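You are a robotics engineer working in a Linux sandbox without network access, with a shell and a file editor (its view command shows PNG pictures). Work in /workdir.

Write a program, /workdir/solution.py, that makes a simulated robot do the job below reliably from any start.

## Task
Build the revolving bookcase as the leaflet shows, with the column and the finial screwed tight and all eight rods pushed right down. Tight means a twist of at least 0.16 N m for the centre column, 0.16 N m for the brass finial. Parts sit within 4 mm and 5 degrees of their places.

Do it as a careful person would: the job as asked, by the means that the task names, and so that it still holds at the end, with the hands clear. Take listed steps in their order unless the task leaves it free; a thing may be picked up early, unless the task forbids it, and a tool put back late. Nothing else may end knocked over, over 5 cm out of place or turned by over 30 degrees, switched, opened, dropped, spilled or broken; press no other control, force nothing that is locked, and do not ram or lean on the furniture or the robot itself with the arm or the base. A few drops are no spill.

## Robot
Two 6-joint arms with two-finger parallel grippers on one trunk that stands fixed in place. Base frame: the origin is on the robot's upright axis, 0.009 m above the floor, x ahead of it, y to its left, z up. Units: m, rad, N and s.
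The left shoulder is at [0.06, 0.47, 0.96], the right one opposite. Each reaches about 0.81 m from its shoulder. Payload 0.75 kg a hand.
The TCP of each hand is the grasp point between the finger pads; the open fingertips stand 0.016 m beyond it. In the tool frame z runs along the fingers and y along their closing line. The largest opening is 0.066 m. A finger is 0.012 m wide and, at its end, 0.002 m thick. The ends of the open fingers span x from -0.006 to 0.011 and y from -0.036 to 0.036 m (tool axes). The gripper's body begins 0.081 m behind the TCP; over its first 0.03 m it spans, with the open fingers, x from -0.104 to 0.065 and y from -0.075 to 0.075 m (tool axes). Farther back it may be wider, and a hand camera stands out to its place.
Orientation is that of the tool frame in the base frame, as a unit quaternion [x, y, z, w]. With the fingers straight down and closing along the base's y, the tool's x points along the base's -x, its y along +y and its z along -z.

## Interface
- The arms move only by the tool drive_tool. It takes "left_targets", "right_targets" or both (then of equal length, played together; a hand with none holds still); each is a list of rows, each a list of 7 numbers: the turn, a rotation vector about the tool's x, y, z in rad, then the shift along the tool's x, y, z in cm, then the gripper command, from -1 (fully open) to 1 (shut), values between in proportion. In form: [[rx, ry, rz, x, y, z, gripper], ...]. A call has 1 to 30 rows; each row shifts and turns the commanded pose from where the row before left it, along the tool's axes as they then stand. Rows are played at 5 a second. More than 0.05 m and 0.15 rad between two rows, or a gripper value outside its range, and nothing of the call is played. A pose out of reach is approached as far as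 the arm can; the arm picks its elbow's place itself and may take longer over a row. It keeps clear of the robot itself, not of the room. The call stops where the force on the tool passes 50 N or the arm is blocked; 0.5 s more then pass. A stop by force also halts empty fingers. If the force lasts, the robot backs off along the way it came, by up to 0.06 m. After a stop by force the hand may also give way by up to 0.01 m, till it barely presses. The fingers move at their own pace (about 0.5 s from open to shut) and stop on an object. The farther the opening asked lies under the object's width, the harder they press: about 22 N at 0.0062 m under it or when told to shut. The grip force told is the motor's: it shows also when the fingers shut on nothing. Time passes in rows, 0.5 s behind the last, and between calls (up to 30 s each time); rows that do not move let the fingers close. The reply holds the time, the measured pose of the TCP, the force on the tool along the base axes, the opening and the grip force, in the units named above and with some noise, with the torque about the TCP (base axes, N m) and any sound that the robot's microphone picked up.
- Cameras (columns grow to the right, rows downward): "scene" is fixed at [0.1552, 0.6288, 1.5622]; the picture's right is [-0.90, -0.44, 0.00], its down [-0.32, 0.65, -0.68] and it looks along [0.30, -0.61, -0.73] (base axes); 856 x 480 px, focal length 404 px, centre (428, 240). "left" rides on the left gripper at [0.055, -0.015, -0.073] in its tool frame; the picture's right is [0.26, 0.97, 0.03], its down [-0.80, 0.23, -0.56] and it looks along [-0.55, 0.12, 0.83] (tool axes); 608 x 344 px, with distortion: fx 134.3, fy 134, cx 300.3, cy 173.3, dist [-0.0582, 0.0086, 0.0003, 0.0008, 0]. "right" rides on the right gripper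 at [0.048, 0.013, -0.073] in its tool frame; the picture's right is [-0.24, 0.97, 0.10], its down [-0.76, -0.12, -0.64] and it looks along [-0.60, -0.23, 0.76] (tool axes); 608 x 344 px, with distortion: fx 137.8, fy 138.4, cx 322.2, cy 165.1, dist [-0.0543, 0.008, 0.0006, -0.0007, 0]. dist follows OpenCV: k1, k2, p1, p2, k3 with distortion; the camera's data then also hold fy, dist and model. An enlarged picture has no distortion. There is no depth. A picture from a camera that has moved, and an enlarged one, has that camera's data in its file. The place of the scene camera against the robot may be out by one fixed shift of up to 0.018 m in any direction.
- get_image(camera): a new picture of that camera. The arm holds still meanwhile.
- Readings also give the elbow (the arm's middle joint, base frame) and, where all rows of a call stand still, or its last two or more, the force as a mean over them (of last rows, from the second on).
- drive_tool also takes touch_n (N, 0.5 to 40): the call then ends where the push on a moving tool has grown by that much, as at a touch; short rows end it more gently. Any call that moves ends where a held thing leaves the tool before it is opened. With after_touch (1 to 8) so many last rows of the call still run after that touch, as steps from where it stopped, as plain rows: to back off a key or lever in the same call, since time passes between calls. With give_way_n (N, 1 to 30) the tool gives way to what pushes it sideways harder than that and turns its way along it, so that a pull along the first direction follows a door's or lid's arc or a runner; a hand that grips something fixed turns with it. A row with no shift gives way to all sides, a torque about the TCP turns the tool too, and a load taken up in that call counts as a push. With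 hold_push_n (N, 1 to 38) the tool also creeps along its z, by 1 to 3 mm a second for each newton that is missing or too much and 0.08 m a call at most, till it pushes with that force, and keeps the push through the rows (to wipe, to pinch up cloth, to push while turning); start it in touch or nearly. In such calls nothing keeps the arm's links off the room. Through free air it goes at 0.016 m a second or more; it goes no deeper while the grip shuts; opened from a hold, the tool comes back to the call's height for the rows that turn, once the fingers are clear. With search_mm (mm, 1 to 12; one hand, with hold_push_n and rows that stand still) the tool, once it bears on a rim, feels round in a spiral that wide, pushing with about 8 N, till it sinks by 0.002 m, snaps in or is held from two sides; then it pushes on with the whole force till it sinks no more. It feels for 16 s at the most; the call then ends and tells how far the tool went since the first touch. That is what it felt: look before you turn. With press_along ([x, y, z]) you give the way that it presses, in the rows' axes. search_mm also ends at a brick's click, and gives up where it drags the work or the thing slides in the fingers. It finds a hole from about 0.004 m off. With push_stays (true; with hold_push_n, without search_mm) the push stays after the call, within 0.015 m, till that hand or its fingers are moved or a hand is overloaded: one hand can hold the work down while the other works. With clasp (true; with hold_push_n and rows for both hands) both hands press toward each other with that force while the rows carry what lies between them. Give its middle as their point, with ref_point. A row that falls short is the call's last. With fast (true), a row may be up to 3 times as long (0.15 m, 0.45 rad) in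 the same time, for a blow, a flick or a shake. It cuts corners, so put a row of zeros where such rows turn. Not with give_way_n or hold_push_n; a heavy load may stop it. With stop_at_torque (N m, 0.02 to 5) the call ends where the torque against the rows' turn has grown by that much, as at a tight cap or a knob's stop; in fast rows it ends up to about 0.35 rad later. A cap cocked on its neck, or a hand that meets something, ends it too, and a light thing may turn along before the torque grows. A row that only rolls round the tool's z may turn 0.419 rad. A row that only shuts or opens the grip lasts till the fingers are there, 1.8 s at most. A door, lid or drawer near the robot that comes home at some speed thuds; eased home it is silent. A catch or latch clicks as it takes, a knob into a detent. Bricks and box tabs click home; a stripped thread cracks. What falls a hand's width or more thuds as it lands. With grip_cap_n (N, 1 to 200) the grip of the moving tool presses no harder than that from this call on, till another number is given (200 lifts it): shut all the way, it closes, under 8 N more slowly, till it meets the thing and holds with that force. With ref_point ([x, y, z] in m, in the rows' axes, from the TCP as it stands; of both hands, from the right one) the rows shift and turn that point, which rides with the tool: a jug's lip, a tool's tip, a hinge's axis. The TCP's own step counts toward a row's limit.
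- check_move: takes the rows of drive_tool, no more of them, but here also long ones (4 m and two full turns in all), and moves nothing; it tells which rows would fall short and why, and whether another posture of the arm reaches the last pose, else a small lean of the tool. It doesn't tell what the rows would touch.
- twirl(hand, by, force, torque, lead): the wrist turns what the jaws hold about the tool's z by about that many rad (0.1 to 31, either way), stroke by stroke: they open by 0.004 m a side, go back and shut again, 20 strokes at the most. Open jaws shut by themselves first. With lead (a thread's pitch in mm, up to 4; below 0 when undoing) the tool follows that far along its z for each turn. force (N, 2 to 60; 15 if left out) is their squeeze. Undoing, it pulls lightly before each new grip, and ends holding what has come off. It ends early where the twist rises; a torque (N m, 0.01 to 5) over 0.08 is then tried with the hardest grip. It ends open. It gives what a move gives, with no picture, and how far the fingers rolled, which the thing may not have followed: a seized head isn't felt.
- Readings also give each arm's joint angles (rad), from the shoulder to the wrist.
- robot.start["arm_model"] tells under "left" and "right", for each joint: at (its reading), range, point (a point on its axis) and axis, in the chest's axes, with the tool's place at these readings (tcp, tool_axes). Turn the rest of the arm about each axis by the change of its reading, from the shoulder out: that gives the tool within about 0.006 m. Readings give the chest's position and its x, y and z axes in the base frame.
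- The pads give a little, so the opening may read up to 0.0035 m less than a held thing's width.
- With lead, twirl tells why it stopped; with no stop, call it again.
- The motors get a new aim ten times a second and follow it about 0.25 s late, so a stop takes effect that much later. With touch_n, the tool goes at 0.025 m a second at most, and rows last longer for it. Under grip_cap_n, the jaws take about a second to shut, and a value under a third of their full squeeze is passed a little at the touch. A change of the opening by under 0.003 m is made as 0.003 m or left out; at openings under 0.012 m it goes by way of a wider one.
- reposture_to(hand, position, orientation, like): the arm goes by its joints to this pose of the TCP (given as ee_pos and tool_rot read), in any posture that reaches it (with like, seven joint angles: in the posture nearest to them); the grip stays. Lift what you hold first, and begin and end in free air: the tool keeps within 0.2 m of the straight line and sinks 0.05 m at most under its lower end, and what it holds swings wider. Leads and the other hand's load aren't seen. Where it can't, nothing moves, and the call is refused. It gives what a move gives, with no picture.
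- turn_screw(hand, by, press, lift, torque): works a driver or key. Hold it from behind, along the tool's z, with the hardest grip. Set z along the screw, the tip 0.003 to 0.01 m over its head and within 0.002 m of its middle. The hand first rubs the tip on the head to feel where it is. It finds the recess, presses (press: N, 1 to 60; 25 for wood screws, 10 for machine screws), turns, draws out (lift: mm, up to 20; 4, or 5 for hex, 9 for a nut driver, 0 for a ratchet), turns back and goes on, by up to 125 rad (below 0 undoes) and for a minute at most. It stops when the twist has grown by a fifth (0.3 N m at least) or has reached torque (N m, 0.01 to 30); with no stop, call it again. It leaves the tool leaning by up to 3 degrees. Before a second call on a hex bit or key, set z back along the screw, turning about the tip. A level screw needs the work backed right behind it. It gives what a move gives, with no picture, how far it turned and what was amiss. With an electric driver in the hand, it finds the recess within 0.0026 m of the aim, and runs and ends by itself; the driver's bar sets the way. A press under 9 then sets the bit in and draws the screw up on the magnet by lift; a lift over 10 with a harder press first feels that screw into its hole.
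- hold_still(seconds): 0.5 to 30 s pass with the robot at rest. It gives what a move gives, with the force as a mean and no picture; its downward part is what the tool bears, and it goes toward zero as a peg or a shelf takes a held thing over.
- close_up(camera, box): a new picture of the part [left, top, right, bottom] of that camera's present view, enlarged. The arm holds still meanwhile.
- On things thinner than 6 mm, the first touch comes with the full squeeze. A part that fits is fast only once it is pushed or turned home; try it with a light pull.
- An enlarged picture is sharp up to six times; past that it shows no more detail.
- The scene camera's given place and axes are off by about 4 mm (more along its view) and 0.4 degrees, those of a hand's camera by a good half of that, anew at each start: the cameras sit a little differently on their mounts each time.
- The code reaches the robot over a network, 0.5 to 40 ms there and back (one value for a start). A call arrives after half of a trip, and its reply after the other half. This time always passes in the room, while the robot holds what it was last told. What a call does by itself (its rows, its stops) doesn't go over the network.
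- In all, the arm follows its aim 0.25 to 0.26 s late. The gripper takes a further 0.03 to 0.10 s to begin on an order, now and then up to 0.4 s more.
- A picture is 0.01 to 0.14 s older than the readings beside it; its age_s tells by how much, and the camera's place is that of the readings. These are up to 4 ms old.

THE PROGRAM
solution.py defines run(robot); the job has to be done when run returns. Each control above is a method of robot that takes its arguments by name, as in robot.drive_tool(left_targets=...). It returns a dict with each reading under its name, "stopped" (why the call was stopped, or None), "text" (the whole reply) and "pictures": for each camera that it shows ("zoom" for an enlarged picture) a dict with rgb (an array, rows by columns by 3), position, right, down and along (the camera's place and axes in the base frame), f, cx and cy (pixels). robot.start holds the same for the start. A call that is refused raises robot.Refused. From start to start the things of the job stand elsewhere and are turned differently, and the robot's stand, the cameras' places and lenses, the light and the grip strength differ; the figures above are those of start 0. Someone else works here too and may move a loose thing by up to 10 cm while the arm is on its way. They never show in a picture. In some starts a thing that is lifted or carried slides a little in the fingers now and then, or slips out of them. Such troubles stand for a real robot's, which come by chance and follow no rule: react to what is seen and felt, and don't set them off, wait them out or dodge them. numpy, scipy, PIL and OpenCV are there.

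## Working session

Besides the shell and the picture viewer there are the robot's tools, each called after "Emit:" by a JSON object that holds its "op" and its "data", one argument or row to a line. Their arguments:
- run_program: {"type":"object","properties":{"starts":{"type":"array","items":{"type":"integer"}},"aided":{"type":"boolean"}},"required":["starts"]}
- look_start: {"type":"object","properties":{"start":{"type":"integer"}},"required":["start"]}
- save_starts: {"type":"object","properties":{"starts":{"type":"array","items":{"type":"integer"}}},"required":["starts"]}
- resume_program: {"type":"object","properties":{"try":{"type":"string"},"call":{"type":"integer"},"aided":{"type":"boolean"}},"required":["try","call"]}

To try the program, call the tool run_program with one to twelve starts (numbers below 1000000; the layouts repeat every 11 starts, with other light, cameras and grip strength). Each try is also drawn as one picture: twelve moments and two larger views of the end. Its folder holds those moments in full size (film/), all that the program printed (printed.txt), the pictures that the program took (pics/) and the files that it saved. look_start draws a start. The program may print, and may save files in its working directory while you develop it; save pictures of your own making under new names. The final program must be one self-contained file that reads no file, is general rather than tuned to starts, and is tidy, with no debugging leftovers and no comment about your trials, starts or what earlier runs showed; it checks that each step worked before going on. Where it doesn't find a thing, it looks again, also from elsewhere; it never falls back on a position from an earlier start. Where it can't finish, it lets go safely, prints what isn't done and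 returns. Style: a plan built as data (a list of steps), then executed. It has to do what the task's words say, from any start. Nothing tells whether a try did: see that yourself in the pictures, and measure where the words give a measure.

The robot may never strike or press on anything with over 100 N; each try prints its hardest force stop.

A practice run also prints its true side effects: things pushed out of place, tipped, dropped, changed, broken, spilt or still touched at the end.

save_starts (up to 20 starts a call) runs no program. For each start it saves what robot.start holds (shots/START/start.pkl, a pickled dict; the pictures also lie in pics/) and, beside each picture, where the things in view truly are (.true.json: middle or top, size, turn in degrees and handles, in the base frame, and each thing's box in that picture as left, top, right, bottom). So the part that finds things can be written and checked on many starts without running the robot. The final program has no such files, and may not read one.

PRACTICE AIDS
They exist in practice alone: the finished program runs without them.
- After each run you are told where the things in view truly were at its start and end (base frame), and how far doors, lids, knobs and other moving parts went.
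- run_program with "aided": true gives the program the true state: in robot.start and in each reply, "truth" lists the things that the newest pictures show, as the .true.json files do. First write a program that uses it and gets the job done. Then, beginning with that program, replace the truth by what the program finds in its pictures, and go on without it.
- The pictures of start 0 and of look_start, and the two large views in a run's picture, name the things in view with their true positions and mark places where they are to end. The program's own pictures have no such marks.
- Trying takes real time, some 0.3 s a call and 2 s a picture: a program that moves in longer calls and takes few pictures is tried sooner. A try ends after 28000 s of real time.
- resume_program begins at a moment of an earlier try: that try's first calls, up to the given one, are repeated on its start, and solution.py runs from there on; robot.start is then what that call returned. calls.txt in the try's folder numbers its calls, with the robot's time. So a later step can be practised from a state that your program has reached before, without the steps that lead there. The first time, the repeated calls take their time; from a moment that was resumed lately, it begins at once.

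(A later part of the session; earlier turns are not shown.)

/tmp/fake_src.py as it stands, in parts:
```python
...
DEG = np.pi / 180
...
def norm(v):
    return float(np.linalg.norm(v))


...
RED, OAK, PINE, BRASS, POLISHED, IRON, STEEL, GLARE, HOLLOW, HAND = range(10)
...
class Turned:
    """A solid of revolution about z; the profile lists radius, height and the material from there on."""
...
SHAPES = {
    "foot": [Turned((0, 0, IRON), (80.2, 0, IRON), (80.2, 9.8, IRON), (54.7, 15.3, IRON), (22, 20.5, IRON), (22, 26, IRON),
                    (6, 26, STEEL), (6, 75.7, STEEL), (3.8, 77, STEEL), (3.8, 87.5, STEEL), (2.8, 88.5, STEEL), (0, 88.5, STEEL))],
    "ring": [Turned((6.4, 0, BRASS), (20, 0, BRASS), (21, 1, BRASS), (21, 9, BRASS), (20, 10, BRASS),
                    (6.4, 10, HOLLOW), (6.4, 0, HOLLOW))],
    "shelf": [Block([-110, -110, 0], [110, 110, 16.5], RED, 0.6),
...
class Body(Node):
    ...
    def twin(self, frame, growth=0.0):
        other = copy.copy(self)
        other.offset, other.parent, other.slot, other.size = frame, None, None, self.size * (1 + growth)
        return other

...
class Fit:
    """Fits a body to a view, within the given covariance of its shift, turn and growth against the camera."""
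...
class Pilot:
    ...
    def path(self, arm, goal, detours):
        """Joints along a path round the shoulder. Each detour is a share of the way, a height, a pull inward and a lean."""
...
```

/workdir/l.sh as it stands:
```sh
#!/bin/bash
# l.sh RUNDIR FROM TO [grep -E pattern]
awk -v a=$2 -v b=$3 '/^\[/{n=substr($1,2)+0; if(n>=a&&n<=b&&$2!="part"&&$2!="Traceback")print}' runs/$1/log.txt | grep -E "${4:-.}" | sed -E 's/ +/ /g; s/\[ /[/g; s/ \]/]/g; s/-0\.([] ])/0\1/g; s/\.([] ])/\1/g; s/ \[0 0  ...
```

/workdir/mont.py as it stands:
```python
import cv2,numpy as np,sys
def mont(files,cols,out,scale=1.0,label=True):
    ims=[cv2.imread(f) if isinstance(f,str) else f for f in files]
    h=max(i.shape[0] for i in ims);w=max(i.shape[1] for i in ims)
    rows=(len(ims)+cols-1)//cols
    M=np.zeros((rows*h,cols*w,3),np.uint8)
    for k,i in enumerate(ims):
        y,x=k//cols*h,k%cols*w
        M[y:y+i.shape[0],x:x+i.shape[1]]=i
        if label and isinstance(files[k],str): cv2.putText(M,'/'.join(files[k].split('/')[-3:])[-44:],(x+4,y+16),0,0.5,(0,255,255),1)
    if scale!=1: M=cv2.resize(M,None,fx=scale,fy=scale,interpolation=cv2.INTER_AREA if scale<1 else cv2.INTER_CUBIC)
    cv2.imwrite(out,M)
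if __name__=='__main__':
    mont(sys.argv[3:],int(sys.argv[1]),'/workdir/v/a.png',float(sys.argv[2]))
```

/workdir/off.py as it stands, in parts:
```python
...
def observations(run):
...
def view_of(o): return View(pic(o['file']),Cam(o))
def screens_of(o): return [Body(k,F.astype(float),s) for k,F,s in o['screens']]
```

View /workdir/v/a.png

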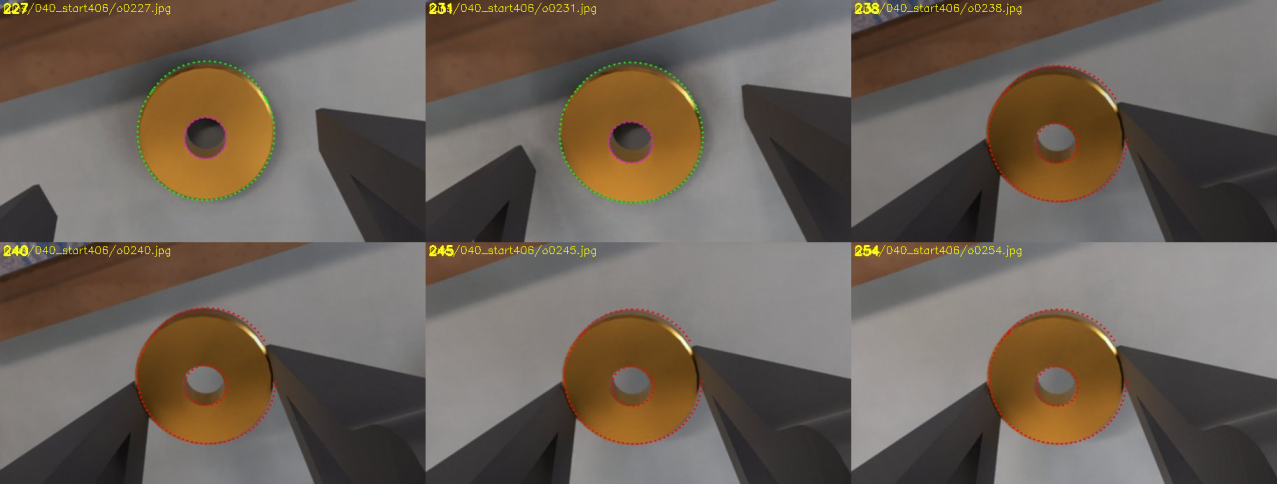

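```bash
cd /workdir && for d in runs/02[6-9]_* runs/03*_* runs/040_*; do n=$(grep -c "not as it was in the fingers" $d/log.txt 2>/dev/null); [ "${n:-0}" -gt 0 ] && echo "$d $n $(grep -m1 'SETBACK.*not as it was in the fingers' $d/log.txt | cut -c1-120)"; done; cat src/b_shapes.py; cat t7.py; cat off.py
```

```text
runs/026_start11 2 [916] SETBACK the rod is not as it was in the fingers sight <- lower <- insert_rod <- act
runs/027_start11 5 [1103] SETBACK the rod is not as it was in the fingers sight <- lower <- insert_rod <- act
runs/029_start102 6 [1061] SETBACK the rod is not as it was in the fingers sight <- shortfall <- insert_rod <- act
runs/031_start104 8 [165] SETBACK the column is not as it was in the fingers sight <- set_down <- make_room <- act
runs/032_start109 3 [832] SETBACK the top is not as it was in the fingers sight <- set_down <- carry_test <- act
runs/033_start214 2 [625] SETBACK the partition is not as it was in the fingers sight <- take <- fetch <- fetch_for <- slot_partition <- act
runs/039_start199 1 [2399] SETBACK the rod is not as it was in the fingers sight <- shortfall <- lower <- seat <- stow <- insert_rod <- act
runs/039_start302 1 [643] SETBACK the partition is not as it was in the fingers sight <- take <- fetch <- fetch_for <- slot_partition <- act
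runs/040_start406 8 [241] SETBACK the ring is not as it was in the fingers sight <- take <- fetch <- make_room <- act


# ---------------------------------------------------------------- shapes (in mm, at nominal size)

RED, OAK, PINE, BRASS, POLISHED, IRON, STEEL, GLARE, HOLLOW, HAND = range(10)
WOODS = RED, OAK, PINE
OUTLINE, OVERLAP, CREASE, RIM = range(4)


def edge_rows(points, tangents, outward, kind, material):
    """Edge samples as rows: point, tangent, outward direction, kind of edge, material."""
    rows = np.empty((len(points), 11))
    rows[:, :3], rows[:, 3:6], rows[:, 6:9], rows[:, 9], rows[:, 10] = points, tangents, outward, kind, material
    return rows


def line_rows(a, b, outward, kind, material, spacing):
    count = int(np.clip(round(norm(b - a) / spacing), 0, 160))
    share = (np.arange(count) + 0.5) / max(count, 1)
    return edge_rows(a + share[:, None] * (b - a), unit(b - a), outward, kind, material)


def outside(excess):
    """Signed distance from a box, given by how much a point exceeds it along each axis."""
    return np.linalg.norm(np.maximum(excess, 0), axis=-1) + np.minimum(excess.max(-1), 0)


class Block:
    """A box with bevelled edges."""

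    def __init__(self, low, high, material, bevel=1.0):
        self.low, self.high = np.array(low, float), np.array(high, float)
        self.material, self.bevel = material, bevel

    def corners(self):
        return np.array([np.where([i & 1, i & 2, i & 4], self.high, self.low) for i in range(8)])

    def skin(self):
        ticks = [np.linspace(a, b, 2 + int((b - a) / 24)) for a, b in zip(self.low, self.high)]
        return np.stack(np.meshgrid(*ticks), -1).reshape(-1, 3)

    def distance(self, points):
        return outside(np.maximum(self.low - points, points - self.high))

    def edges(self, eye, spacing):
        middle, half = (self.low + self.high) / 2, (self.high - self.low) / 2 - self.bevel
        rows = []
        for k in range(3):
            along, first, second = np.roll(np.eye(3), -k, axis=0)
            for a, b in ((first, second), (first, -second), (-first, second), (-first, -second)):
                core = middle + (a + b) * half
                faces = [face for face in (a, b) if (eye - core) @ face > self.bevel]
                if faces:
                    outward = unit(np.cross(along, eye - core))
                    outward *= np.sign(outward @ (a + b)) or 1
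                    kind, bulge = (OUTLINE, outward) if len(faces) == 1 else (CREASE, unit(a + b))
                    grazing = unit(eye - core) @ min(faces, key=lambda face: face @ outward) < 0.2
                    ends = core + self.bevel * bulge + np.outer([-1, 1], along * half)
                    rows.append(line_rows(*ends, outward, kind, GLARE if grazing else self.material, spacing))
        return rows

    def hit(self, eye, rays):
        rays = np.where(np.abs(rays) < 1e-12, 1e-12, rays)
        a, b = (self.low - eye) / rays, (self.high - eye) / rays
        near, far = np.minimum(a, b).max(1), np.maximum(a, b).min(1)
        return np.where((near < far) & (near > 0), near, np.inf), np.full(len(rays), self.material)


class Turned:
    """A solid of revolution about z; the profile lists radius, height and the material from there on."""

    def __init__(self, *profile):
        self.r, self.z, self.material = np.array(profile, float).T
        self.normal = unit(np.c_[np.diff(self.z), -np.diff(self.r)])

    def corners(self):
        ring = np.array([heading(a) for a in np.arange(8) * np.pi / 4])
        return np.concatenate([r * ring + z * EZ for r, z in zip(self.r, self.z)])

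    def skin(self):
        heights = np.linspace(self.z.min(), self.z.max(), 2 + int(np.ptp(self.z) / 15))[1:-1]
        return np.concatenate([self.corners(), heights[:, None] * EZ])

    def distance(self, points):
        flat = np.c_[np.hypot(points[:, 0], points[:, 1]), points[:, 2]][:, None]
        start, run = np.c_[self.r, self.z][:-1], np.c_[np.diff(self.r), np.diff(self.z)]
        share = np.clip(((flat - start) * run).sum(-1) / (run * run).sum(-1), 0, 1)
        nearest = np.linalg.norm(flat - start - share[..., None] * run, axis=-1).min(1)
        solid = self.material != HOLLOW
        return np.where(flat[:, 0, 0] < np.interp(points[:, 2], self.z[solid], self.r[solid], 0, 0), -nearest, nearest)

    def edges(self, eye, spacing):
        away, facing = max(norm(eye[:2]), 1e-6), bearing(eye)
        rows = []
        for i, (out, up) in enumerate(self.normal):
            if out > 0.05 and self.material[i] != HOLLOW:
                limit = (self.r[i] - up / out * (eye[2] - self.z[i])) / away
                for side in (1, -1) if abs(limit) < 1 else ():
                    radial = heading(facing + side * np.arccos(limit))
                    a, b = (self.r[j] * radial + self.z[j] * EZ for j in (i, i + 1))
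                    grazing = norm(np.cross(unit(eye - a), unit(b - a))) ** 2 * spacing < 0.08 * self.r[i] * (self.material[i] == RED)
                    rows.append(line_rows(a, b, out * radial + up * EZ, OUTLINE, GLARE if grazing else self.material[i], spacing))
            if i and self.r[i] > 0 and self.normal[i - 1, 0] * up - self.normal[i - 1, 1] * out > 0:
                rows.append(self.ridge(i, eye, spacing))
        return rows

    def ridge(self, i, eye, spacing):
        count = int(np.clip(2 * np.pi * self.r[i] / spacing, 8, 240))
        angle = np.arange(count) * 2 * np.pi / count
        radial = np.c_[np.cos(angle), np.sin(angle), np.zeros(count)]
        points = self.r[i] * radial + self.z[i] * EZ
        before, after = (out * radial + up * EZ for out, up in self.normal[i - 1:i + 1])
        first, second = (((eye - points) * n).sum(1) > 0 for n in (before, after))
        tangents = np.cross(EZ, radial)
        if self.material[i] == HOLLOW:
            return edge_rows(points, tangents, -radial, RIM, self.material[i - 1])[first]
        if self.material[i - 1] == HOLLOW:
            return edge_rows(points, tangents, -radial, RIM, self.material[i])[second]
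        rows = edge_rows(points, tangents, before + after, np.where(first & second, CREASE, OUTLINE),
                         np.where(first, self.material[i - 1], self.material[i]))
        return rows[first | second if self.normal[i - 1] @ self.normal[i] < 0.5 else first ^ second]

    def hit(self, eye, rays):
        out, up = self.normal.T
        r0, r1, z0, z1 = self.r[:-1], self.r[1:], self.z[:-1], self.z[1:]
        rise = np.where(np.abs(rays[:, 2:]) < 1e-12, 1e-12, rays[:, 2:])
        aa, ab, bb = (rays[:, :2] ** 2).sum(1)[:, None], (rays[:, :2] @ eye[:2])[:, None], eye[:2] @ eye[:2]
        flat = np.abs(out) < 0.02
        slope = -up / np.where(flat, 1, out)
        base = r0 + slope * (eye[2] - z0)
        a, b, c = aa - (slope * rise) ** 2, ab - base * slope * rise, bb - base ** 2
        with np.errstate(invalid="ignore", divide="ignore"):
            reach = np.where(flat, (z0 - eye[2]) / rise, (-b - np.sign(out) * np.sqrt(b * b - a * c)) / a)
            height, radius = eye[2] + reach * rise, np.sqrt(aa * reach ** 2 + 2 * ab * reach + bb)
            inside = np.where(flat, (radius - r0) * (radius - r1), (height - z0) * (height - z1)) <= 0
            reach = np.where(inside & (reach > 0), reach, np.inf)
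        return reach.min(1), self.material[reach.argmin(1)]


class Recesses:
    """The dark mouths of a board's rod holes and grooves, repeated at each quarter turn."""

    def __init__(self, hole_height, hole_radius, groove_height=None):
        self.hole_height, self.hole_radius, self.groove_height = hole_height, hole_radius, groove_height

    def edges(self, eye, spacing):
        if eye[2] < self.hole_height + 0.3 * norm(eye[:2]):
            return []
        count = int(np.clip(12 * self.hole_radius / spacing, 6, 20))
        radial = np.array([heading(a) for a in np.arange(count) * 2 * np.pi / count])
        mouth = self.hole_height * EZ + self.hole_radius * radial
        rows = [edge_rows(hole + mouth, np.cross(EZ, radial), -radial, RIM, RED) for hole in ROD_HOLES]
        for groove in GROOVES if self.groove_height else ():
            for side in (1, -1):
                for a, b, inward in (([-59, 4.4, 0], [59, 4.4, 0], -EY), ([60.5, -3, 0], [60.5, 3, 0], -EX)):
                    a, b = apply(groove, side * np.array([a, b])) + self.groove_height * EZ
                    rows.append(line_rows(a, b, groove[:3, :3] @ inward * side, RIM, RED, 1.5 * spacing))
        return rows


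class Moved:
    """A shape away from the origin."""

    def __init__(self, shape, place):
        self.shape, self.place = shape, place

    def corners(self):
        return self.shape.corners() + self.place

    def distance(self, points):
        return self.shape.distance(points - self.place)

    def edges(self, eye, spacing):
        return [rows + np.r_[self.place, np.zeros(8)] for rows in self.shape.edges(eye - self.place, spacing)]

    def hit(self, eye, rays):
        return self.shape.hit(eye - self.place, rays)


class Hull:
    """A convex piece of the robot, which only hides things."""

    def __init__(self, points):
        self.points, self.planes = np.array(points, float), ConvexHull(points).equations

    def corners(self):
        return self.points

    def hit(self, eye, rays):
        slope = rays @ self.planes[:, :3].T
        reach = -(self.planes @ np.r_[eye, 1]) / np.where(np.abs(slope) < 1e-12, 1e-12, slope)
        near, far = np.where(slope < 0, reach, 0).max(1), np.where(slope < 0, np.inf, reach).min(1)
        return np.where(near < far, near, np.inf), np.full(len(rays), HAND)


def finger(*sections):
    """A stretch of a finger from cross-sections: z, least x, greatest x, inner y, outer y."""
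    return Hull([(x, y, z) for z, *span in sections for x in span[:2] for y in span[2:]])


SPINS = np.arange(0, 360, 15) * DEG
ANY_TURN = np.array([upright((0, 0, 0), spin) for spin in SPINS])
QUARTERS = ANY_TURN[::6]
ROD_HOLES = np.array([apply(quarter, hole) for quarter in QUARTERS for hole in ([98.3, 57.1, 0], [98.3, 98.3, 0])])
GROOVES = QUARTERS @ pose([44.6, 25.7, 0])
RACK_SLOTS = [pose([x, y, 6]) for x in (-70, 70) for y in (-24, 24)]
STAND_HOLES = [pose([x, y, 6]) for x in (-75, -25, 25, 75) for y in (-23, 23)]

SHAPES = {
    "foot": [Turned((0, 0, IRON), (80.2, 0, IRON), (80.2, 9.8, IRON), (54.7, 15.3, IRON), (22, 20.5, IRON), (22, 26, IRON),
                    (6, 26, STEEL), (6, 75.7, STEEL), (3.8, 77, STEEL), (3.8, 87.5, STEEL), (2.8, 88.5, STEEL), (0, 88.5, STEEL))],
    "ring": [Turned((6.4, 0, BRASS), (20, 0, BRASS), (21, 1, BRASS), (21, 9, BRASS), (20, 10, BRASS),
                    (6.4, 10, HOLLOW), (6.4, 0, HOLLOW))],
    "shelf": [Block([-110, -110, 0], [110, 110, 16.5], RED, 0.6),
              Turned((19, 16.5, RED), (19, 39, RED), (18, 40, RED), (6.3, 40, HOLLOW), (6.3, 16.5, HOLLOW))],
    "column": [Turned((3.9, 12, HOLLOW), (3.9, 0, RED), (17.8, 0, RED), (17.8, 15.1, RED), (13.7, 21.5, RED),
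                      (15.6, 59.3, RED), (13.6, 98.3, RED), (17.7, 104.6, RED), (17.7, 130, RED), (5.8, 130, STEEL),
                      (5.8, 157, STEEL), (3.6, 158.5, STEEL), (3.6, 169, STEEL), (2.6, 170, STEEL), (0, 170, STEEL))],
    "partition": [Block([-60, -4, 0], [60, 4, 161], OAK, 0.6)],
    "top": [Block([-110, -110, 0], [110, 110, 10], RED, 0.6),
            Turned((18.7, 10, RED), (18.7, 27, RED), (17.7, 28, RED), (6.2, 28, HOLLOW), (6.2, 10, HOLLOW))],
    "rod": [Turned((0, 0, POLISHED), (1.2, 0, POLISHED), (2.9, 4, POLISHED), (2.9, 172.5, POLISHED), (7, 172.5, POLISHED),
                   (7, 185, POLISHED), (0, 189, POLISHED))],
    "finial": [Turned((0, 0, POLISHED), (14.5, 0, POLISHED), (14.5, 12.5, POLISHED), (13.5, 12.5, POLISHED),
                      (6, 18, POLISHED), (8.5, 23, POLISHED), (1.6, 31.5, POLISHED), (0, 31.5, POLISHED))],
    "rack": [Block([-140.2, -41.8, 0], [140.2, 41.8, 30.6], PINE)],
    "stand": [Block([-100.5, -42.7, 0], [100.5, 42.7, 37.7], PINE)],
    "plinth": [Block([-400, -600, 785], [186, 600, 845], HAND)],
    "link": [Block([-36, -36, -30], [36, 36, 335], HAND)],
    "palm": [Block([-22, -76, -104], [22, 76, -71], HAND), Block([-116, -25, -140], [-30, 25, -95], HAND),
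             Block([-36, -36, -200], [36, 36, -100], HAND)],
}
for side, name in ((1, "finger"), (-1, "thumb")):
    sections = np.array([(17, -3.5, 9.5, -0.7, 2), (-30, -20.5, 19.5, 4, 23), (-42, -25, 28, 5, 26),
                         (-56, -28, 29, 6.5, 26), (-75, -20, 20, 6.5, 26)]) * [1, 1, 1, side, side]
    SHAPES[name] = [finger(*sections[:2]), finger(*sections[1:])]
HOLDERS = {"rack": ("partition", RACK_SLOTS), "stand": ("rod", STAND_HOLES)}
MARKS = {"shelf": [Recesses(16.5, 4.4, 16.3)], "top": [Recesses(9.5, 3.3)]}
CORNERS = {kind: np.concatenate([shape.corners() for shape in shapes]) for kind, shapes in SHAPES.items()}
from off import *
for run,n,d,r in (('039_start301',2013,[3.9,3.1,-7.8],[2.3,-.9,.2]),('039_start302',2235,[2,1.2,-24.3],[-1,3.1,.2]),('039_start298',1741,[-3.2,4.5,-.1],[1.5,1,-.4])):
    for o in observations(run):
        if o['n']==n and o['part'].kind=='rod':
            b=o['part'];b=b.twin(nudged(b.frame,-np.r_[np.array(d)*MM,np.array(r)*DEG]));v=view_of(o);f=Fit(v,b,screens_of(o),np.array(o['cov'],float))
            print(run[-3:],o['n'],o['cam'],'%.2f n%d s%.1f'%(f.support,f.count,f.surprise),(f.found.place-b.place)*1e3,(f.found.ball()[0]-b.ball()[0])*1e3)
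"""offline helpers: src + z_dev loaded, checkpoints and saved pictures"""
import sys,glob,os,json
src=''.join(open(f).read() for f in sorted(glob.glob('/workdir/src/*.py')))+open('/workdir/z_dev.py').read()
open('/tmp/off_src.py','w').write(src)
exec(compile(src,'/tmp/off_src.py','exec'),globals())
from mont import mont
np.set_printoptions(precision=2)
D.log=open('/tmp/off_log.txt','w')
def load(run,n): return Upk(open('/workdir/runs/%s/ck%04d.pkl'%(run,n),'rb')).load()[2]
def zooms(run): return sorted(glob.glob('/workdir/runs/%s/pics/*zoom.png'%run),key=lambda f:int(os.path.basename(f).split('_')[0]))
def pic(f):
    p=json.load(open(f[:-3]+'json'));p['rgb']=cv2.imread(f)[:,:,::-1];return p
def draw(view,bodies,others=(),k=1,spacing=5):
    im=cv2.resize(np.clip(view.rgb,0,255).astype(np.uint8)[:,:,::-1],None,fx=k,fy=k,interpolation=cv2.INTER_CUBIC).copy()
    for b in bodies:
        e=Edges(view,b,[o for o in list(bodies)+list(others) if o is not b],spacing)
        if not len(e): continue
        e.scan(4);off,sc=e.match(1.5)
        for p,o,s in zip(e.pixels,off,sc):
            g=(abs(o)<1.5)*ramp(s,.1,.35)
            cv2.circle(im,tuple(int(x) for x in np.round(((p+0.5)*k-0.5)*16)),16,(0,int(255*g),int(255*(1-g))),-1,cv2.LINE_AA,4)
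    return im
class Cam:
    def __init__(s,o): s.gains,s.frame,s.name,s.place=o['gains'],o['frame'],o['cam'],o['frame'][:3,3]
def observations(run):
    out=[];f=open('/workdir/runs/%s/obs.pkl'%run,'rb');Z=zooms(run)
    while True:
        try: out.append(Upk(f).load())
        except EOFError: break
    fs=[json.load(open(z[:-3]+'json'))['f'] for z in Z]
    for k0 in range(len(Z)):
        if all(o['k']+k0<len(Z) and abs(fs[o['k']+k0]-o['f'])<.2 for o in out[:20]): break
    else: raise Exception('no match %d %d'%(len(Z),out[-1]['k']))
    out=[o for o in out if o['k']+k0<len(Z)]
    for o in out: o['file']=Z[o['k']+k0];o['run']=run
    return out
def view_of(o): return View(pic(o['file']),Cam(o))
def screens_of(o): return [Body(k,F.astype(float),s) for k,F,s in o['screens']]
```

```bash
cd /workdir && cat > t8.py <<'E'
from off import *
import glob
runs=[os.path.basename(d) for d in sorted(glob.glob('runs/040_*'))+sorted(glob.glob('runs/039_*'))[:6]]
A=SHAPES['ring'][0]
B=Turned((6.4, 0, POLISHED), (20, 0, POLISHED), (21, 1, POLISHED), (21, 9, POLISHED), (20, 10, BRASS),(6.4, 10, HOLLOW), (6.4, 0, HOLLOW))
for run in runs:
    try: O=[o for o in observations(run) if o['part'].kind=='ring']
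    except Exception as e: print(run,e);continue
    R=[]
    for o in O[::2][:22]:
        v=view_of(o);sc=screens_of(o);r=[]
        for S in (A,B):
            b=o['part'].twin(o['part'].frame);b.shapes=[S];SHAPES['ring'][0]=S
            f=Fit(v,b,sc,np.array(o['cov'],float))
            r+=[f.support,f.count,norm(f.found.place-b.place)*1e3,norm(f.found.axis-b.axis)/DEG]
        if r[1]>=30: R.append(r)
    R=np.array(R)
    print(run,len(R),'A min %.2f mean %.2f tilt %.1f| B min %.2f mean %.2f d %.2f tilt %.1f'%(R[:,0].min(),R[:,0].mean(),R[:,3].max(),R[:,4].min(),R[:,4].mean(),R[:,6].max(),R[:,7].max()),flush=True)
E
timeout 550 python3 t8.py
```

```text
040_start298 11 A min 0.34 mean 0.84 tilt 0.9| B min 0.46 mean 0.87 d 1.33 tilt 1.0
040_start396 12 A min 0.00 mean 0.73 tilt 0.6| B min 0.00 mean 0.81 d 0.79 tilt 0.6
040_start397 9 A min 0.40 mean 0.80 tilt 0.5| B min 0.46 mean 0.87 d 0.33 tilt 0.5
040_start398 13 A min 0.33 mean 0.70 tilt 0.6| B min 0.37 mean 0.76 d 1.51 tilt 0.7
040_start399 9 A min 0.34 mean 0.82 tilt 1.1| B min 0.54 mean 0.88 d 0.42 tilt 1.0
040_start400 12 A min 0.40 mean 0.82 tilt 0.8| B min 0.43 mean 0.85 d 0.37 tilt 0.9
040_start401 13 A min 0.36 mean 0.79 tilt 0.7| B min 0.65 mean 0.90 d 0.58 tilt 0.7
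040_start402 12 A min 0.37 mean 0.79 tilt 1.1| B min 0.38 mean 0.86 d 0.22 tilt 1.2
040_start403 13 A min 0.43 mean 0.78 tilt 0.8| B min 0.43 mean 0.84 d 0.55 tilt 0.7
040_start404 9 A min 0.54 mean 0.86 tilt 0.5| B min 0.55 mean 0.89 d 0.54 tilt 0.4
040_start405 16 A min 0.00 mean 0.71 tilt 1.1| B min 0.00 mean 0.80 d 1.89 tilt 1.0
040_start406 3 A min 0.75 mean 0.78 tilt 0.4| B min 0.78 mean 0.90 d 0.22 tilt 0.4
039_start199 13 A min 0.42 mean 0.82 tilt 0.7| B min 0.45 mean 0.87 d 0.65 tilt 0.7
039_start297 19 A min 0.34 mean 0.78 tilt 1.0| B min 0.45 mean 0.88 d 0.33 tilt 0.8
039_start298 11 A min 0.39 mean 0.84 tilt 0.7| B min 0.43 mean 0.87 d 0.76 tilt 0.9
039_start299 8 A min 0.63 mean 0.87 tilt 1.0| B min 0.78 mean 0.93 d 0.30 tilt 0.8
039_start300 7 A min 0.33 mean 0.71 tilt 0.7| B min 0.41 mean 0.81 d 0.47 tilt 0.6
039_start301 9 A min 0.35 mean 0.74 tilt 0.9| B min 0.37 mean 0.82 d 0.28 tilt 0.9
```

```bash
cd /workdir && ./l.sh 040_start401 880 1480 "STEP|SETB|take|sink|shortfall|right \[|revolve|gauged|search|release" | cut -c1-150 | head -90
```

```text
[895] take partition [601.7 57.4 747.8] left 4.02 dir [-74 -26 -62] [11.5 3.4 135.2]
[900] SETBACK the partition is not where it was confirm <- seize <- take <- fetch <- fetch_for <- slot_partition <- act
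[909] STEP 11 partition 4 in its groove t 1422 cpu 57
[909] take partition [634.3 53 747.7] left 4.7 dir [-74 -26 -62] [28.9 3.4 139.8]
[948] sink False {'swinging': True} miss [-.9 3.8 -8.9] push -1 [0, 0, 0, 2, 6] F [-3.3 5.2 6.2]
[952] shortfall 6.9
[966] sink False {'swinging': True} miss [-1.9 1.5 -7.7] push -0 [0, 0, 2, 3, 7] F [-2.7 4.2 7.4]
[970] shortfall 5.6
[983] sink False {'swinging': True} miss [-1.1 -.7 -7.5] push -3 [-1, -1, 1, 4] F [-2.8 3.4 4.2]
[987] shortfall 5.5
[998] sink False {'swinging': True} miss [-1.1 .1 -8.1] push -3 [-1, 0, 3] F [-2.1 3.3 2.9]
[1002] shortfall 6.2
[1018] sink False {'swinging': True} miss [-.7 1.3 -7.3] push -1 [0, 0, 4, 5] F [-1.7 4.5 5.4]
[1022] shortfall 5.4
[1035] sink False {'swinging': True} miss [-1.5 1.1 -8.7] push -3 [-1, 3] F [-3.4 3.3 2.8]
[1039] shortfall 6.8
[1058] sink False {'swinging': True} miss [.4 -.1 -6.8] push -2 [-1, 0, 2, 4] F [-2.5 3.8 4]
[1062] shortfall 5.0
[1077] sink False {'swinging': True} miss [-.9 1.7 -8.3] push -1 [0, 2, 6] F [-2.1 3.8 5.7]
[1081] shortfall 6.2
[1099] sink True {'swinging': True} miss [.5 -.8 .2] push -2 [-1, 0, -1, 0, 0, 1] F [-.7 1 1.1]
[1103] shortfall -2.4
[1103] release at [.3 .8 -2] tilt .8
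[1112] STEP 12 partitions upright t 1619 cpu 63
[1113] gauged partition [25.7 -44.6 7.2] tilt .3
[1114] gauged partition [-25.8 44.6 6.1] tilt .1
[1116] gauged partition [44.9 25.4 6] tilt .1
[1117] gauged partition [-44.3 -25.6 7.6] tilt .2
[1117] STEP 13 top board on the pin t 1619 cpu 63
[1117] take top [390.2 -403.2 742.4] right .77 dir [0 64 -77] [0 -6.1 28.3]
[1119] travel right [390.9 -409.2 820.7] miss [.2 -.4 1.7] q [-9 22 121 40 59 -139] cpu .0
[1121] glide right [391 -409.1 805.8] miss [.8 -.7 .2] [-.1 -.1 .1] F [1.1 -.3 1] w 66.0 
[1123] glide right [391 -409.1 774.9] miss [1.2 -.1 1.2] [-.3 -.5 .2] F [-2.5 .4 1.6] w 66.0 
[1130] glide right [391.7 -411.9 822.5] miss [2.4 .7 4.7] [-.1 -.9 -.2] F [-.8 .5 -4.8] w 36.4 
[1135] travel right [335 26.8 1033] miss [-4.9 .8 17.1] q [63 19 82 -7 41 -1] cpu .1
[1142] glide right [336.8 32.9 1024] miss [.1 -1.1 4.4] [.3 0 -.2] F [-.2 -.4 -2.8] w 36.4 
[1143] glide right [336.8 32.9 1016] miss [-.8 1.4 1.9] [.3 -.2 .3] F [.7 2.7 -1.7] w 36.4 
[1154] sink False {'swinging': True} miss [-1.5 -3.3 -2.1] push -4 [6] F [-2.5 -5.1 5.8]
[1158] shortfall 38.1
[1159] glide right [336.8 32.7 1015.5] miss [-1 -2.5 6.2] [.4 0 -.2] F [3 5 2] w 36.4 
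[1160] glide right [336.8 32.7 1015.5] miss [-.1 -1.3 6.2] [.3 -.2 .1] F [2.4 5.4 .2] w 36.4 
[1161] glide right [336.8 32.7 1015.5] miss [.2 1.1 6.2] [.7 -.5 .2] F [2.3 4.5 -1.1] w 36.4 
[1162] glide right [336.8 32.7 1015.5] miss [-.3 .3 5.4] [.5 -.1 -.1] F [.8 1.6 -3.8] w 36.4 
[1172] sink False {'swinging': True} miss [-.4 -1.3 -2.4] push -4 [-2, 0, 3] F [-1 -3.1 2.3]
[1176] shortfall 38.1
[1177] glide right [336.6 31.9 1015.5] miss [1.4 -1.1 1.5] [-.1 -.4 0] F [1.4 2.4 -3.9] w 36.4 
[1191] sink False {'swinging': True} miss [-3.8 -.7 -2.5] push -5 [-3, -2, 0, 3] F [-1.6 -4.2 3]
[1195] shortfall 38.1
[1196] glide right [336.9 32.8 1015.5] miss [.1 .1 -1.6] [-.1 .5 -.1] F [.8 1.2 -4.6] w 36.4 
[1208] sink False {'swinging': True} miss [-1.4 -5 -2.1] push -3 [-3, -2, -1, 3, 5] F [-2.3 -4.9 4.5]
[1212] shortfall 37.8
[1213] glide right [335.6 32.1 1015.1] miss [.2 -2 1.9] [-.1 .1 -.2] F [1.9 4.7 -2.4] w 36.4 
[1214] glide right [335.6 32.1 1015.1] miss [-.6 -.7 -.3] [-.2 0 -.1] F [2.1 5 -2.8] w 36.4 
[1236] sink False {'swinging': True} miss [.9 .3 -2.7] push -1 [-1, 0, 3, 4, 7] F [-1.7 -3.2 6.2]
[1240] shortfall 38.0
[1241] glide right [337.2 31.4 1015.3] miss [.6 -.4 4.7] [.5 -.1 -.2] F [2.8 5.1 -2.3] w 36.4 
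[1242] glide right [337.2 31.4 1015.3] miss [.9 -.6 4.1] [.3 -.2 .1] F [1.4 2.3 -4.2] w 36.4 
[1243] glide right [337.2 31.4 1015.3] miss [.7 .9 .5] [.2 -.2 0] F [.1 .8 -4.7] w 36.4 
[1255] sink False {'swinging': True} miss [-2.5 -1 -2.5] push -5 [-4, -3, 0, 3] F [-1.8 -4.2 2.9]
[1259] shortfall 38.0
[1260] glide right [336 32.8 1015.3] miss [-.2 -1.7 -2.4] [-.2 .3 -.3] F [2.2 4.1 -2.8] w 36.4 
[1261] glide right [336 32.8 1015.3] miss [-1.6 -.6 -.4] [-.3 .1 0] F [2.5 5.1 -2.2] w 36.4 
[1280] sink False {'swinging': True} miss [-3 -3.4 -2.7] push -4 [-4, -1, 2, 3] F [-.8 -1.7 3]
[1284] shortfall 38.2
[1285] glide right [335.6 30.4 1015.4] miss [-.2 -1.3 -1.9] [-.3 .2 0] F [1.9 4.9 -2.7] w 36.4 
[1297] sink False {'swinging': True} miss [.7 .2 -2.3] push -3 [-2, 0, 0, 3] F [-1.7 -3.5 3.1]
[1301] shortfall 37.9
[1302] glide right [337.3 31.8 1015.2] miss [.3 .1 -.5] [.2 0 .1] F [-.6 .2 -5.3] w 36.4 
[1314] sink False {'swinging': True} miss [-3.5 -5.6 -2.7] push -4 [-2, -2, 0, 2, 4] F [-2 -3.7 4]
[1318] shortfall 38.0
[1319] glide right [334.7 31.8 1015.2] miss [.6 -1.2 -1.5] [-.5 0 .2] F [2.3 4.7 -2.8] w 36.4 
[1331] sink False {'swinging': True} miss [1.7 -3.4 -2.5] push -3 [-2, -1, 2, 2, 5] F [-2 -3.6 4.8]
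[1335] shortfall 38.1
[1336] glide right [336.6 29.8 1015.2] miss [1.2 .6 .8] [.1 -.3 -.2] F [1.7 3.1 -3.5] w 36.4 
[1355] sink False {'swinging': True} miss [-.1 -.4 -2.6] push -3 [-2, -1, 0, 3, 6] F [-1.2 -3.4 5.8]
[1359] shortfall 38.3
[1360] glide right [336.4 32.6 1015.3] miss [.7 .9 .8] [.5 0 -.3] F [-1.5 -3.3 -3.8] w 36.4 
[1374] sink False {'swinging': True} miss [-2.2 -5.9 -2.4] push -2 [-2, -2, 0, 0, 4] F [-.9 -2.1 4.1]
[1378] shortfall 38.2
[1378] SETBACK the top does not go down lower <- seat <- stack <- stack_board <- act
[1382] glide right [338.3 36.7 1024.1] miss [1.3 .8 1.3] [-.1 -.3 0] F [0 -.1 -4.9] w 36.4 
[1384] STEP 13 top board on the pin t 1925 cpu 70
[1385] travel right [334.2 25.7 1031.8] miss [-1.1 -1.7 -3.9] q [62 16 83 -4 38 -3] cpu .0
[1392] glide right [334.2 25.7 1023.8] miss [0 .9 .3] [0 .1 .3] F [.7 1.2 -1.6] w 36.4 
[1393] glide right [334.2 25.7 1015.8] miss [.4 1.3 -2.5] [-.3 .3 -.1] F [0 .1 -1.6] w 36.4 
[1408] sink True {'swinging': True} miss [-2 .1 1.4] push -3 [-2, -3] F [-1.2 -2.1 -2.8]
[1410] sink False {} miss [-2 -3.7 -29.9] push -3 [-1, 13] F [-3.8 -5.7 12.2]
[1414] shortfall 28.0
[1415] glide right [334.2 25.8 1004.6] miss [-.4 -1.1 4.5] [.4 -.1 .2] F [2.4 4.9 -2.1] w 36.4 
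[1416] glide right [334.2 25.8 1004.6] miss [.2 .5 1] [.1 .1 .2] F [2.1 4.2 -3.2] w 36.4 
```

```bash
cd /workdir && ./l.sh 040_start403 790 830 . | cut -c1-170; cat src/g_plan.py
```

```text
[790] obs scene partition .97 (.97 n211 s1.0) [.1 0 -.8] [0 0 .1]
[790] gauged partition [44.9 25.5 6.9] tilt .1
[791] obs right partition .85 (.85 n128 s1.0) [0 0 .5] [.4 -.1 0]
[791] gauged partition [-26.1 44.4 7] tilt .3
[792] obs left partition .95 (.95 n47 s.5) [.3 0 0] [-.3 .3 .1]
[793] obs scene partition .95 (.95 n231 s.9) [.2 .1 -.3] [.1 -.1 -.1]
[793] gauged partition [-44.9 -25.9 6.7] tilt .0
[794] obs left partition .97 (.97 n111 s.8) [-.3 .2 -.9] [-.1 .1 0]
[794] gauged partition [25.2 -44.5 6.3] tilt .1
[794] STEP 13 top board on the pin t 1308 cpu 50
[794] take top [299.2 -297.6 733.8] right 1.3 dir [17 62 -77] [-1.6 -5.9 29.7]
[796] travel left [425.6 344.7 909.4] miss [.5 .8 -1] q [9 33 103 -65 97 113] cpu .0
[798] travel right [304.8 -299.8 813.5] miss [1.8 2.2 3.1] q [20 29 111 22 76 -155] cpu .0
[799] obs right top .83 (.83 n215 s2.7) [0 .1 .2]
[800] glide right [304.8 -299.6 798.7] miss [1.1 -.3 1.7] [.2 -.2 .1] F [-1.8 -1.4 1.4] w 66.0 
[801] obs right top .79 (.79 n200 s2.6) [0 .1 .1]
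[802] glide right [304.8 -299.6 767.9] miss [.7 0 3] [.1 0 -.2] F [-2.2 -.7 1.6] w 66.0 
[803] obs right top .51 (.51 n133 s1.5) (.49 n145 s.9)
[804] obs scene top .97 (.97 n69 s1.1)
[805] trim 1 off [.5 .2 1.5]
[806] jaws right 38.4 moved [0 -.1 -.1] F [-1.7 0 1.7]
[807] glide right [305.2 -299.5 815.3] miss [2.4 1.3 2.1] [-.1 -.3 -.2] F [1.6 1.4 -7.7] w 38.4 
[808] obs right top .26 (.26 n125 s4.7) (.24 n125 s2.1)
[809] obs scene top .94 (.90 n91 s5.8) (.94 n92 s2.2) [4.4 -1.7 -.5] [-4.3 -12.1 .1]
[810] obs left top hidden (.00 n0 s.0)
[810] SETBACK no free path travel <- bring <- seat <- stack <- stack_board <- act
[812] obs scene shelf .52 (.52 n69 s.4) (.54 n70 s.7)
[812] obs right shelf .84 (.84 n28 s1.0) [-.2 -.5 0] [0 0 1.3]
[814] glide right [303.1 -300.9 828.3] miss [-.8 2.1 -.5] [.4 -.1 .1] F [-.7 -.3 -5.8] w 38.4 
[816] obs scene shelf .68 (.68 n51 s.8) (.80 n49 s.6) [.4 -.9 0] [0 0 -.6]
[816] obs left shelf .66 (.66 n94 s1.7) (.65 n94 s1.1) [0 1.6 -.1] [0 0 -.5]
[816] STEP 13 top board on the pin t 1346 cpu 57
[818] travel right [346.8 32.7 1045.8] miss [-2.7 1.3 8.4] q [64 16 87 -25 30 28] cpu 5.9
[819] obs right column hidden (.00 n0 s.0)
[820] obs scene column hidden (.00 n0 s.0)
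[821] obs left column .71 (.71 n21 s.1) (.70 n20 s.4) [0 0 -.1]
[822] obs right top .47 (.47 n117 s2.5) (.54 n115 s.7)
[823] obs scene top .87 (.57 n515 s4.7) (.87 n506 s1.1) [-1.9 -1.9 2.3] [-2.7 2 .3]
[824] obs left top .96 (.96 n174 s2.6) [1 1 -1] [0 -.1 -.2]
[825] glide right [346.4 32.4 1036] miss [.6 -.8 12.1] [1.3 -.4 .2] F [2.1 4.2 -3.3] w 38.4 
[826] glide right [346.4 32.4 1036] miss [0 -.3 5.9] [.6 -.1 -.1] F [1.7 4.8 -3.8] w 38.4 
[827] glide right [346.4 32.4 1028] miss [-1.1 0 .6] [-.3 0 0] F [1.6 4.1 -3.4] w 38.4 
[828] obs right column hidden (.00 n0 s.0)
[829] obs scene column hidden (.00 n0 s.0)
[830] obs left column .57 (.57 n20 s.2) (.56 n20 s.6) [.1 0 0]


# ---------------------------------------------------------------- getting around things

def awkwardness(joints):
    """A cost for rows of joints: infinite out of range, high near the limits."""
    room = np.nan_to_num(np.minimum(joints - JOINT_RANGE[0], JOINT_RANGE[1] - joints), nan=-1)
    joints = np.nan_to_num(joints)
    cost = (ramp(room, np.array([0.3, 0.15, 0.45, 0.6, 0.4, 0.15]) + [0, 0, 0, 0, -0.2, 0.3], 0) ** 2).sum(-1)
    return np.where((room < 0).any(-1), np.inf, cost + 0.15 * joints[..., 3] ** 2 + 0.04 * joints[..., 5] ** 2)


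class Pilot:
    """Finds free poses and paths for the arms."""

    def __init__(self, scene):
        self.scene, self.random = scene, np.random.default_rng(1)

    def room(self, points, radii, *without):
        """The least gap between each row of spheres and the table, the platform and the parts."""
        others = [part for part in self.scene.parts if part not in without] + [self.scene.plinth]
        return np.minimum(gaps(points, radii, others), (points[..., 2] - radii).min(1) - self.scene.height)

    def clearance(self, arm, joints, opening):
        """The least gap between the arm, with what it holds, and anything else, for each row of joints."""
        points, radii = arm.balls(joints, opening)
        if arm.load:
            tool, cargo = arm.linkage.forward(joints), skin_of(arm.load, arm.load.offset)
            points = np.concatenate([points, np.einsum("nij,mj->nmi", tool[:, :3, :3], cargo) + tool[:, None, :3, 3]], 1)
            radii = np.r_[radii, np.zeros(len(cargo))]
        other = self.scene.other(arm)
        tips = (np.linalg.norm(points - apply(other.tool.frame, -0.03 * EZ), axis=-1) - radii).min(1) - 0.065
        return np.min([tips, gaps(points, radii, other.bodies()[2:]), self.room(points, radii, arm.load)], axis=0)

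    def elbow_room(self, arm, joints, opening, part):
        """The least gap for an arm whose fingers are around a part and may come close to its neighbours."""
        points, radii = arm.balls(joints, opening)
        fingers = np.arange(len(radii)) < 2 * len(FINGER_BALLS)
        return np.minimum(gaps(points[:, ~fingers], radii[~fingers], [part]), self.room(points, radii - 6 * MM * fingers, part))

    def path(self, arm, goal, detours):
        """Joints along a path round the shoulder. Each detour is a share of the way, a height, a pull inward and a lean."""
        start, last = arm.tool.frame, arm.linkage.solve(goal)
        first, final = ((bearing(f[:3, 3] - arm.shoulder), norm((f[:3, 3] - arm.shoulder)[:2]), f[2, 3]) for f in (start, goal))
        rough = (last - arm.joints) @ [1, 0, 0, 0, 0, -1]
        twist = rough + wrap(twist_of(goal[:3, :3] @ start[:3, :3].T) - rough)
        tipping = turn_of(turn(-twist * EZ) @ goal[:3, :3] @ start[:3, :3].T)
        knots = np.array([(first[0] + share * (final[0] - first[0]), first[1] + share * (final[1] - first[1]) - pull, height, share, lean)
                          for share, height, pull, lean in [(0, first[2], 0, 0), *detours, (1, final[2], 0, 0)]])
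        weights = [max(first[1], final[1]), 1, 1, 0.25 * np.hypot(twist, norm(tipping)), 0.25]
        rows = np.concatenate([np.linspace(a, b, int(np.ceil(norm((b - a) * weights) / 0.018)) + 1)[1:]
                               for a, b in zip(knots, knots[1:])] + [knots[-1:]])
        angle, radius, height, share, lean = rows.T
        outward = rotations(2, angle)
        axes = outward @ rotations(1, -lean) @ rotations(2, share * twist - angle) @ Rotation.from_rotvec(np.outer(share, tipping)).as_matrix()
        return arm.linkage.solve(pose(level(arm.shoulder) + radius[:, None] * outward[..., 0] + np.outer(height, EZ), axes @ start[:3, :3]))

    def travel(self, arm, goal, margin=25 * MM):
        """Takes the tool, and what it holds, to a pose by a free path."""
        opening = max(arm.width, arm.opening)
        ends = np.array([arm.joints, arm.linkage.solve(goal)])
        if not np.isfinite(ends).all():
            raise Setback("a pose is out of reach")
        tight = self.clearance(arm, ends, opening)
        low, high = np.minimum(JOINT_RANGE[0], ends.min(0) - 0.01), np.maximum(JOINT_RANGE[1], ends.max(0) + 0.01)
        best, least = None, np.inf
        for path in self.routes(arm, goal):
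            if ((path > low) & (path < high)).all() and np.abs(np.diff(np.r_[ends[:1], path], axis=0)).max() < 0.25:
                hand = arm.balls(np.r_[ends, path], opening)[0]
                away = np.linalg.norm(hand[2:, None] - hand[:2], axis=-1).mean(-1)
                wanted = np.minimum((tight - 2 * MM + 0.2 * away).min(1), margin)
                short = (wanted - self.clearance(arm, path, opening)).max()
                if short < least:
                    best, least = path, short
                if short <= 0:
                    break
        if least > 0.6 * margin:
            raise Setback("no free path")
        arm.follow(best, 0.9, 40 * MM)

    def routes(self, arm, goal):
        """Paths to a pose, the plainest first. Boards are kept level."""
        heights, ends = (arm.tool.place[2], goal[2, 3]), np.array([arm.joints, arm.linkage.solve(goal)])
        most_lean = 0 if arm.load and arm.load.kind in ("shelf", "top") else 0.6
        yield self.path(arm, goal, [])
        for rise, pull in itertools.product(np.arange(0, 0.21, 0.04), (0, 0.06, 0.12)):
            yield self.path(arm, goal, [(share, max(heights) + rise, pull, 0) for share in (0, 1)])
        for count in range(500):
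            shares = np.sort(np.clip(self.random.uniform([-0.2, 0, 0.7], [0.3, 1, 1.2]), 0, 1))
            rise, pull, lean = self.random.random((3, 1)) * self.random.uniform(0.2, 1, (3, 3)) * [[0.35], [0.3], [most_lean]]
            yield self.path(arm, goal, list(zip(shares, np.interp(shares, (0, 1), heights) + rise, pull - 0.04, lean)))
            if most_lean and (count > 150 or not arm.load):
                knots = ends[[0, 0, 1, 1]]
                knots[1:3] += self.random.random() * self.random.uniform([-0.3, -0.9, -0.5, -0.3, -0.5, -0.3], [0.3, 0, 0.7, 0.3, 0.5, 0.3], (2, 6))
                yield np.concatenate([np.linspace(a, b, 2 + int(norm((b - a) * [30, 30, 25, 12, 12, 8])))[1:] for a, b in zip(knots, knots[1:])])

    def above(self, arm, rise):
        """The tool's pose raised by so much; also drawn back, where empty fingers reach in from the side or the reach calls for it."""
        tool = arm.tool.frame
        ways = [(0.7, 0, 1)] * bool(tool[2, 2] > -0.7 and not arm.load) + [*itertools.product((1, 0.7, 0.4), (0, 8 * MM), (0, 0.7)), (0, 0, 0)]
        goals = shifted(tool, np.array(ways) @ [rise * EZ, unit(level(arm.shoulder - tool[:3, 3])), -rise * level(tool[:3, 2])])
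        return goals[np.argmax(np.r_[np.isfinite(awkwardness(arm.linkage.solve(goals[:-1]))), True])]

    def park(self, arm):
        """Draws the arm in over the robot's platform, where it hides least from the scene camera."""
        scene = self.scene
        spots = np.array([[x, y, scene.height] for x in (0.24, 0.34, 0.5) for y in np.arange(-0.55, 0.5, 0.05)])
        angles = -arm.side * np.array([85, 100, 115, 130]) * DEG
        goals = pose(arm.shoulder + 0.24 * rotations(2, angles)[..., 0] + 0.06 * EZ, attitude(angles))
        self.travel(arm, goals[np.argmin(self.hiding(arm, arm.linkage.solve(goals), spots) + 0.03 * np.abs(angles))])

    def hiding(self, arm, joints, spots):
        """The share of the spots that each row of joints hides from the scene camera."""
        points, radii = arm.balls(joints, WIDEST)
        eye = self.scene.camera.place
        along = (points - eye) @ unit(spots - eye).T
        return (((points - eye) ** 2).sum(-1)[..., None] - along ** 2 < (radii[:, None] + 0.01) ** 2).any(1).mean(1)

    def gaze_poses(self, arm, point, distances, leans, rolls=(-0.6, 0.6)):
        """Random tool poses from which the hand's camera sees a point past the fingers, and their joints."""
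        towards = bearing(point - arm.shoulder) + self.random.uniform(-1.1, 1.1, 1500)
        distance, lean, roll = (self.random.uniform(*span, 1500) for span in (distances, leans, rolls))
        axes = attitude(towards, lean, roll)
        goals = pose(point - distance[:, None] * (axes @ arm.gaze) - axes @ arm.mount[:3, 3], axes)
        joints = arm.linkage.solve(goals)
        usable = np.isfinite(awkwardness(joints)) & (np.linalg.norm(goals[:, :2, 3] - arm.shoulder[:2], axis=1) > 0.2)
        return goals[usable], joints[usable]

    def face(self, arm, points, goals, joints, cost, without=(), margin=35 * MM):
        """Goes to the cheapest of the poses that is free and shows the points."""
        screens = [part for part in self.scene.parts if part not in without]
        screens += [self.scene.plinth] + [body for other in self.scene.arms if other is not arm for body in other.bodies()]
        eyes = (goals @ arm.mount)[:, :3, 3]
        blind = [cast_rays(point, unit(eyes - point), screens)[0] < np.linalg.norm(eyes - point, axis=1) for point in points]
        order = np.argsort(cost + awkwardness(joints) + 6 * np.mean(blind, axis=0))[:150]
        for index in order[self.clearance(arm, joints[order], WIDEST) > margin][:3]:
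            try:
                arm.opening = WIDEST
                return self.travel(arm, goals[index], max(25 * MM, 0.7 * margin))
            except Setback as setback:
                if "path" not in str(setback):
                    raise
        raise Setback("no place to look from")

    def inspect(self, arm, part, distances=(0.18, 0.3), leans=(0.1, 0.9), rolls=(-0.6, 0.6), margin=35 * MM):
        goals, joints = self.gaze_poses(arm, part.ball()[0], distances, leans, rolls)
        self.face(arm, part.corners()[::3], goals, joints, self.random.random(len(goals)), [part], margin)

    def watch(self, arm, points, without, berth):
        """Stands back by a berth on the arm's own side, with the points in sight of both its camera and the scene camera."""
        middle = points.mean(0)
        goals, joints = self.gaze_poses(arm, middle, (0.32, 0.56), (0.6, 1.45))
        aside = arm.side * (goals[:, 1, 3] - middle[1])
        around = np.concatenate([points + 0.06 * heading(angle) for angle in (0, 2, 4)])
        cost = 2 * self.hiding(arm, joints, around) + 40 * np.maximum(berth - aside, 0) + away(goals[:, :3, 3], middle) + 2 * goals[:, 2, 3]
        self.face(arm, points, goals, joints, cost, without, 50 * MM)

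    def overlook(self, arm, spot):
        goals, joints = self.gaze_poses(arm, spot, (0.36, 0.46), (0, 0.8))
        self.face(arm, spot[None], goals, joints, -10 * goals[:, 2, 3])
```

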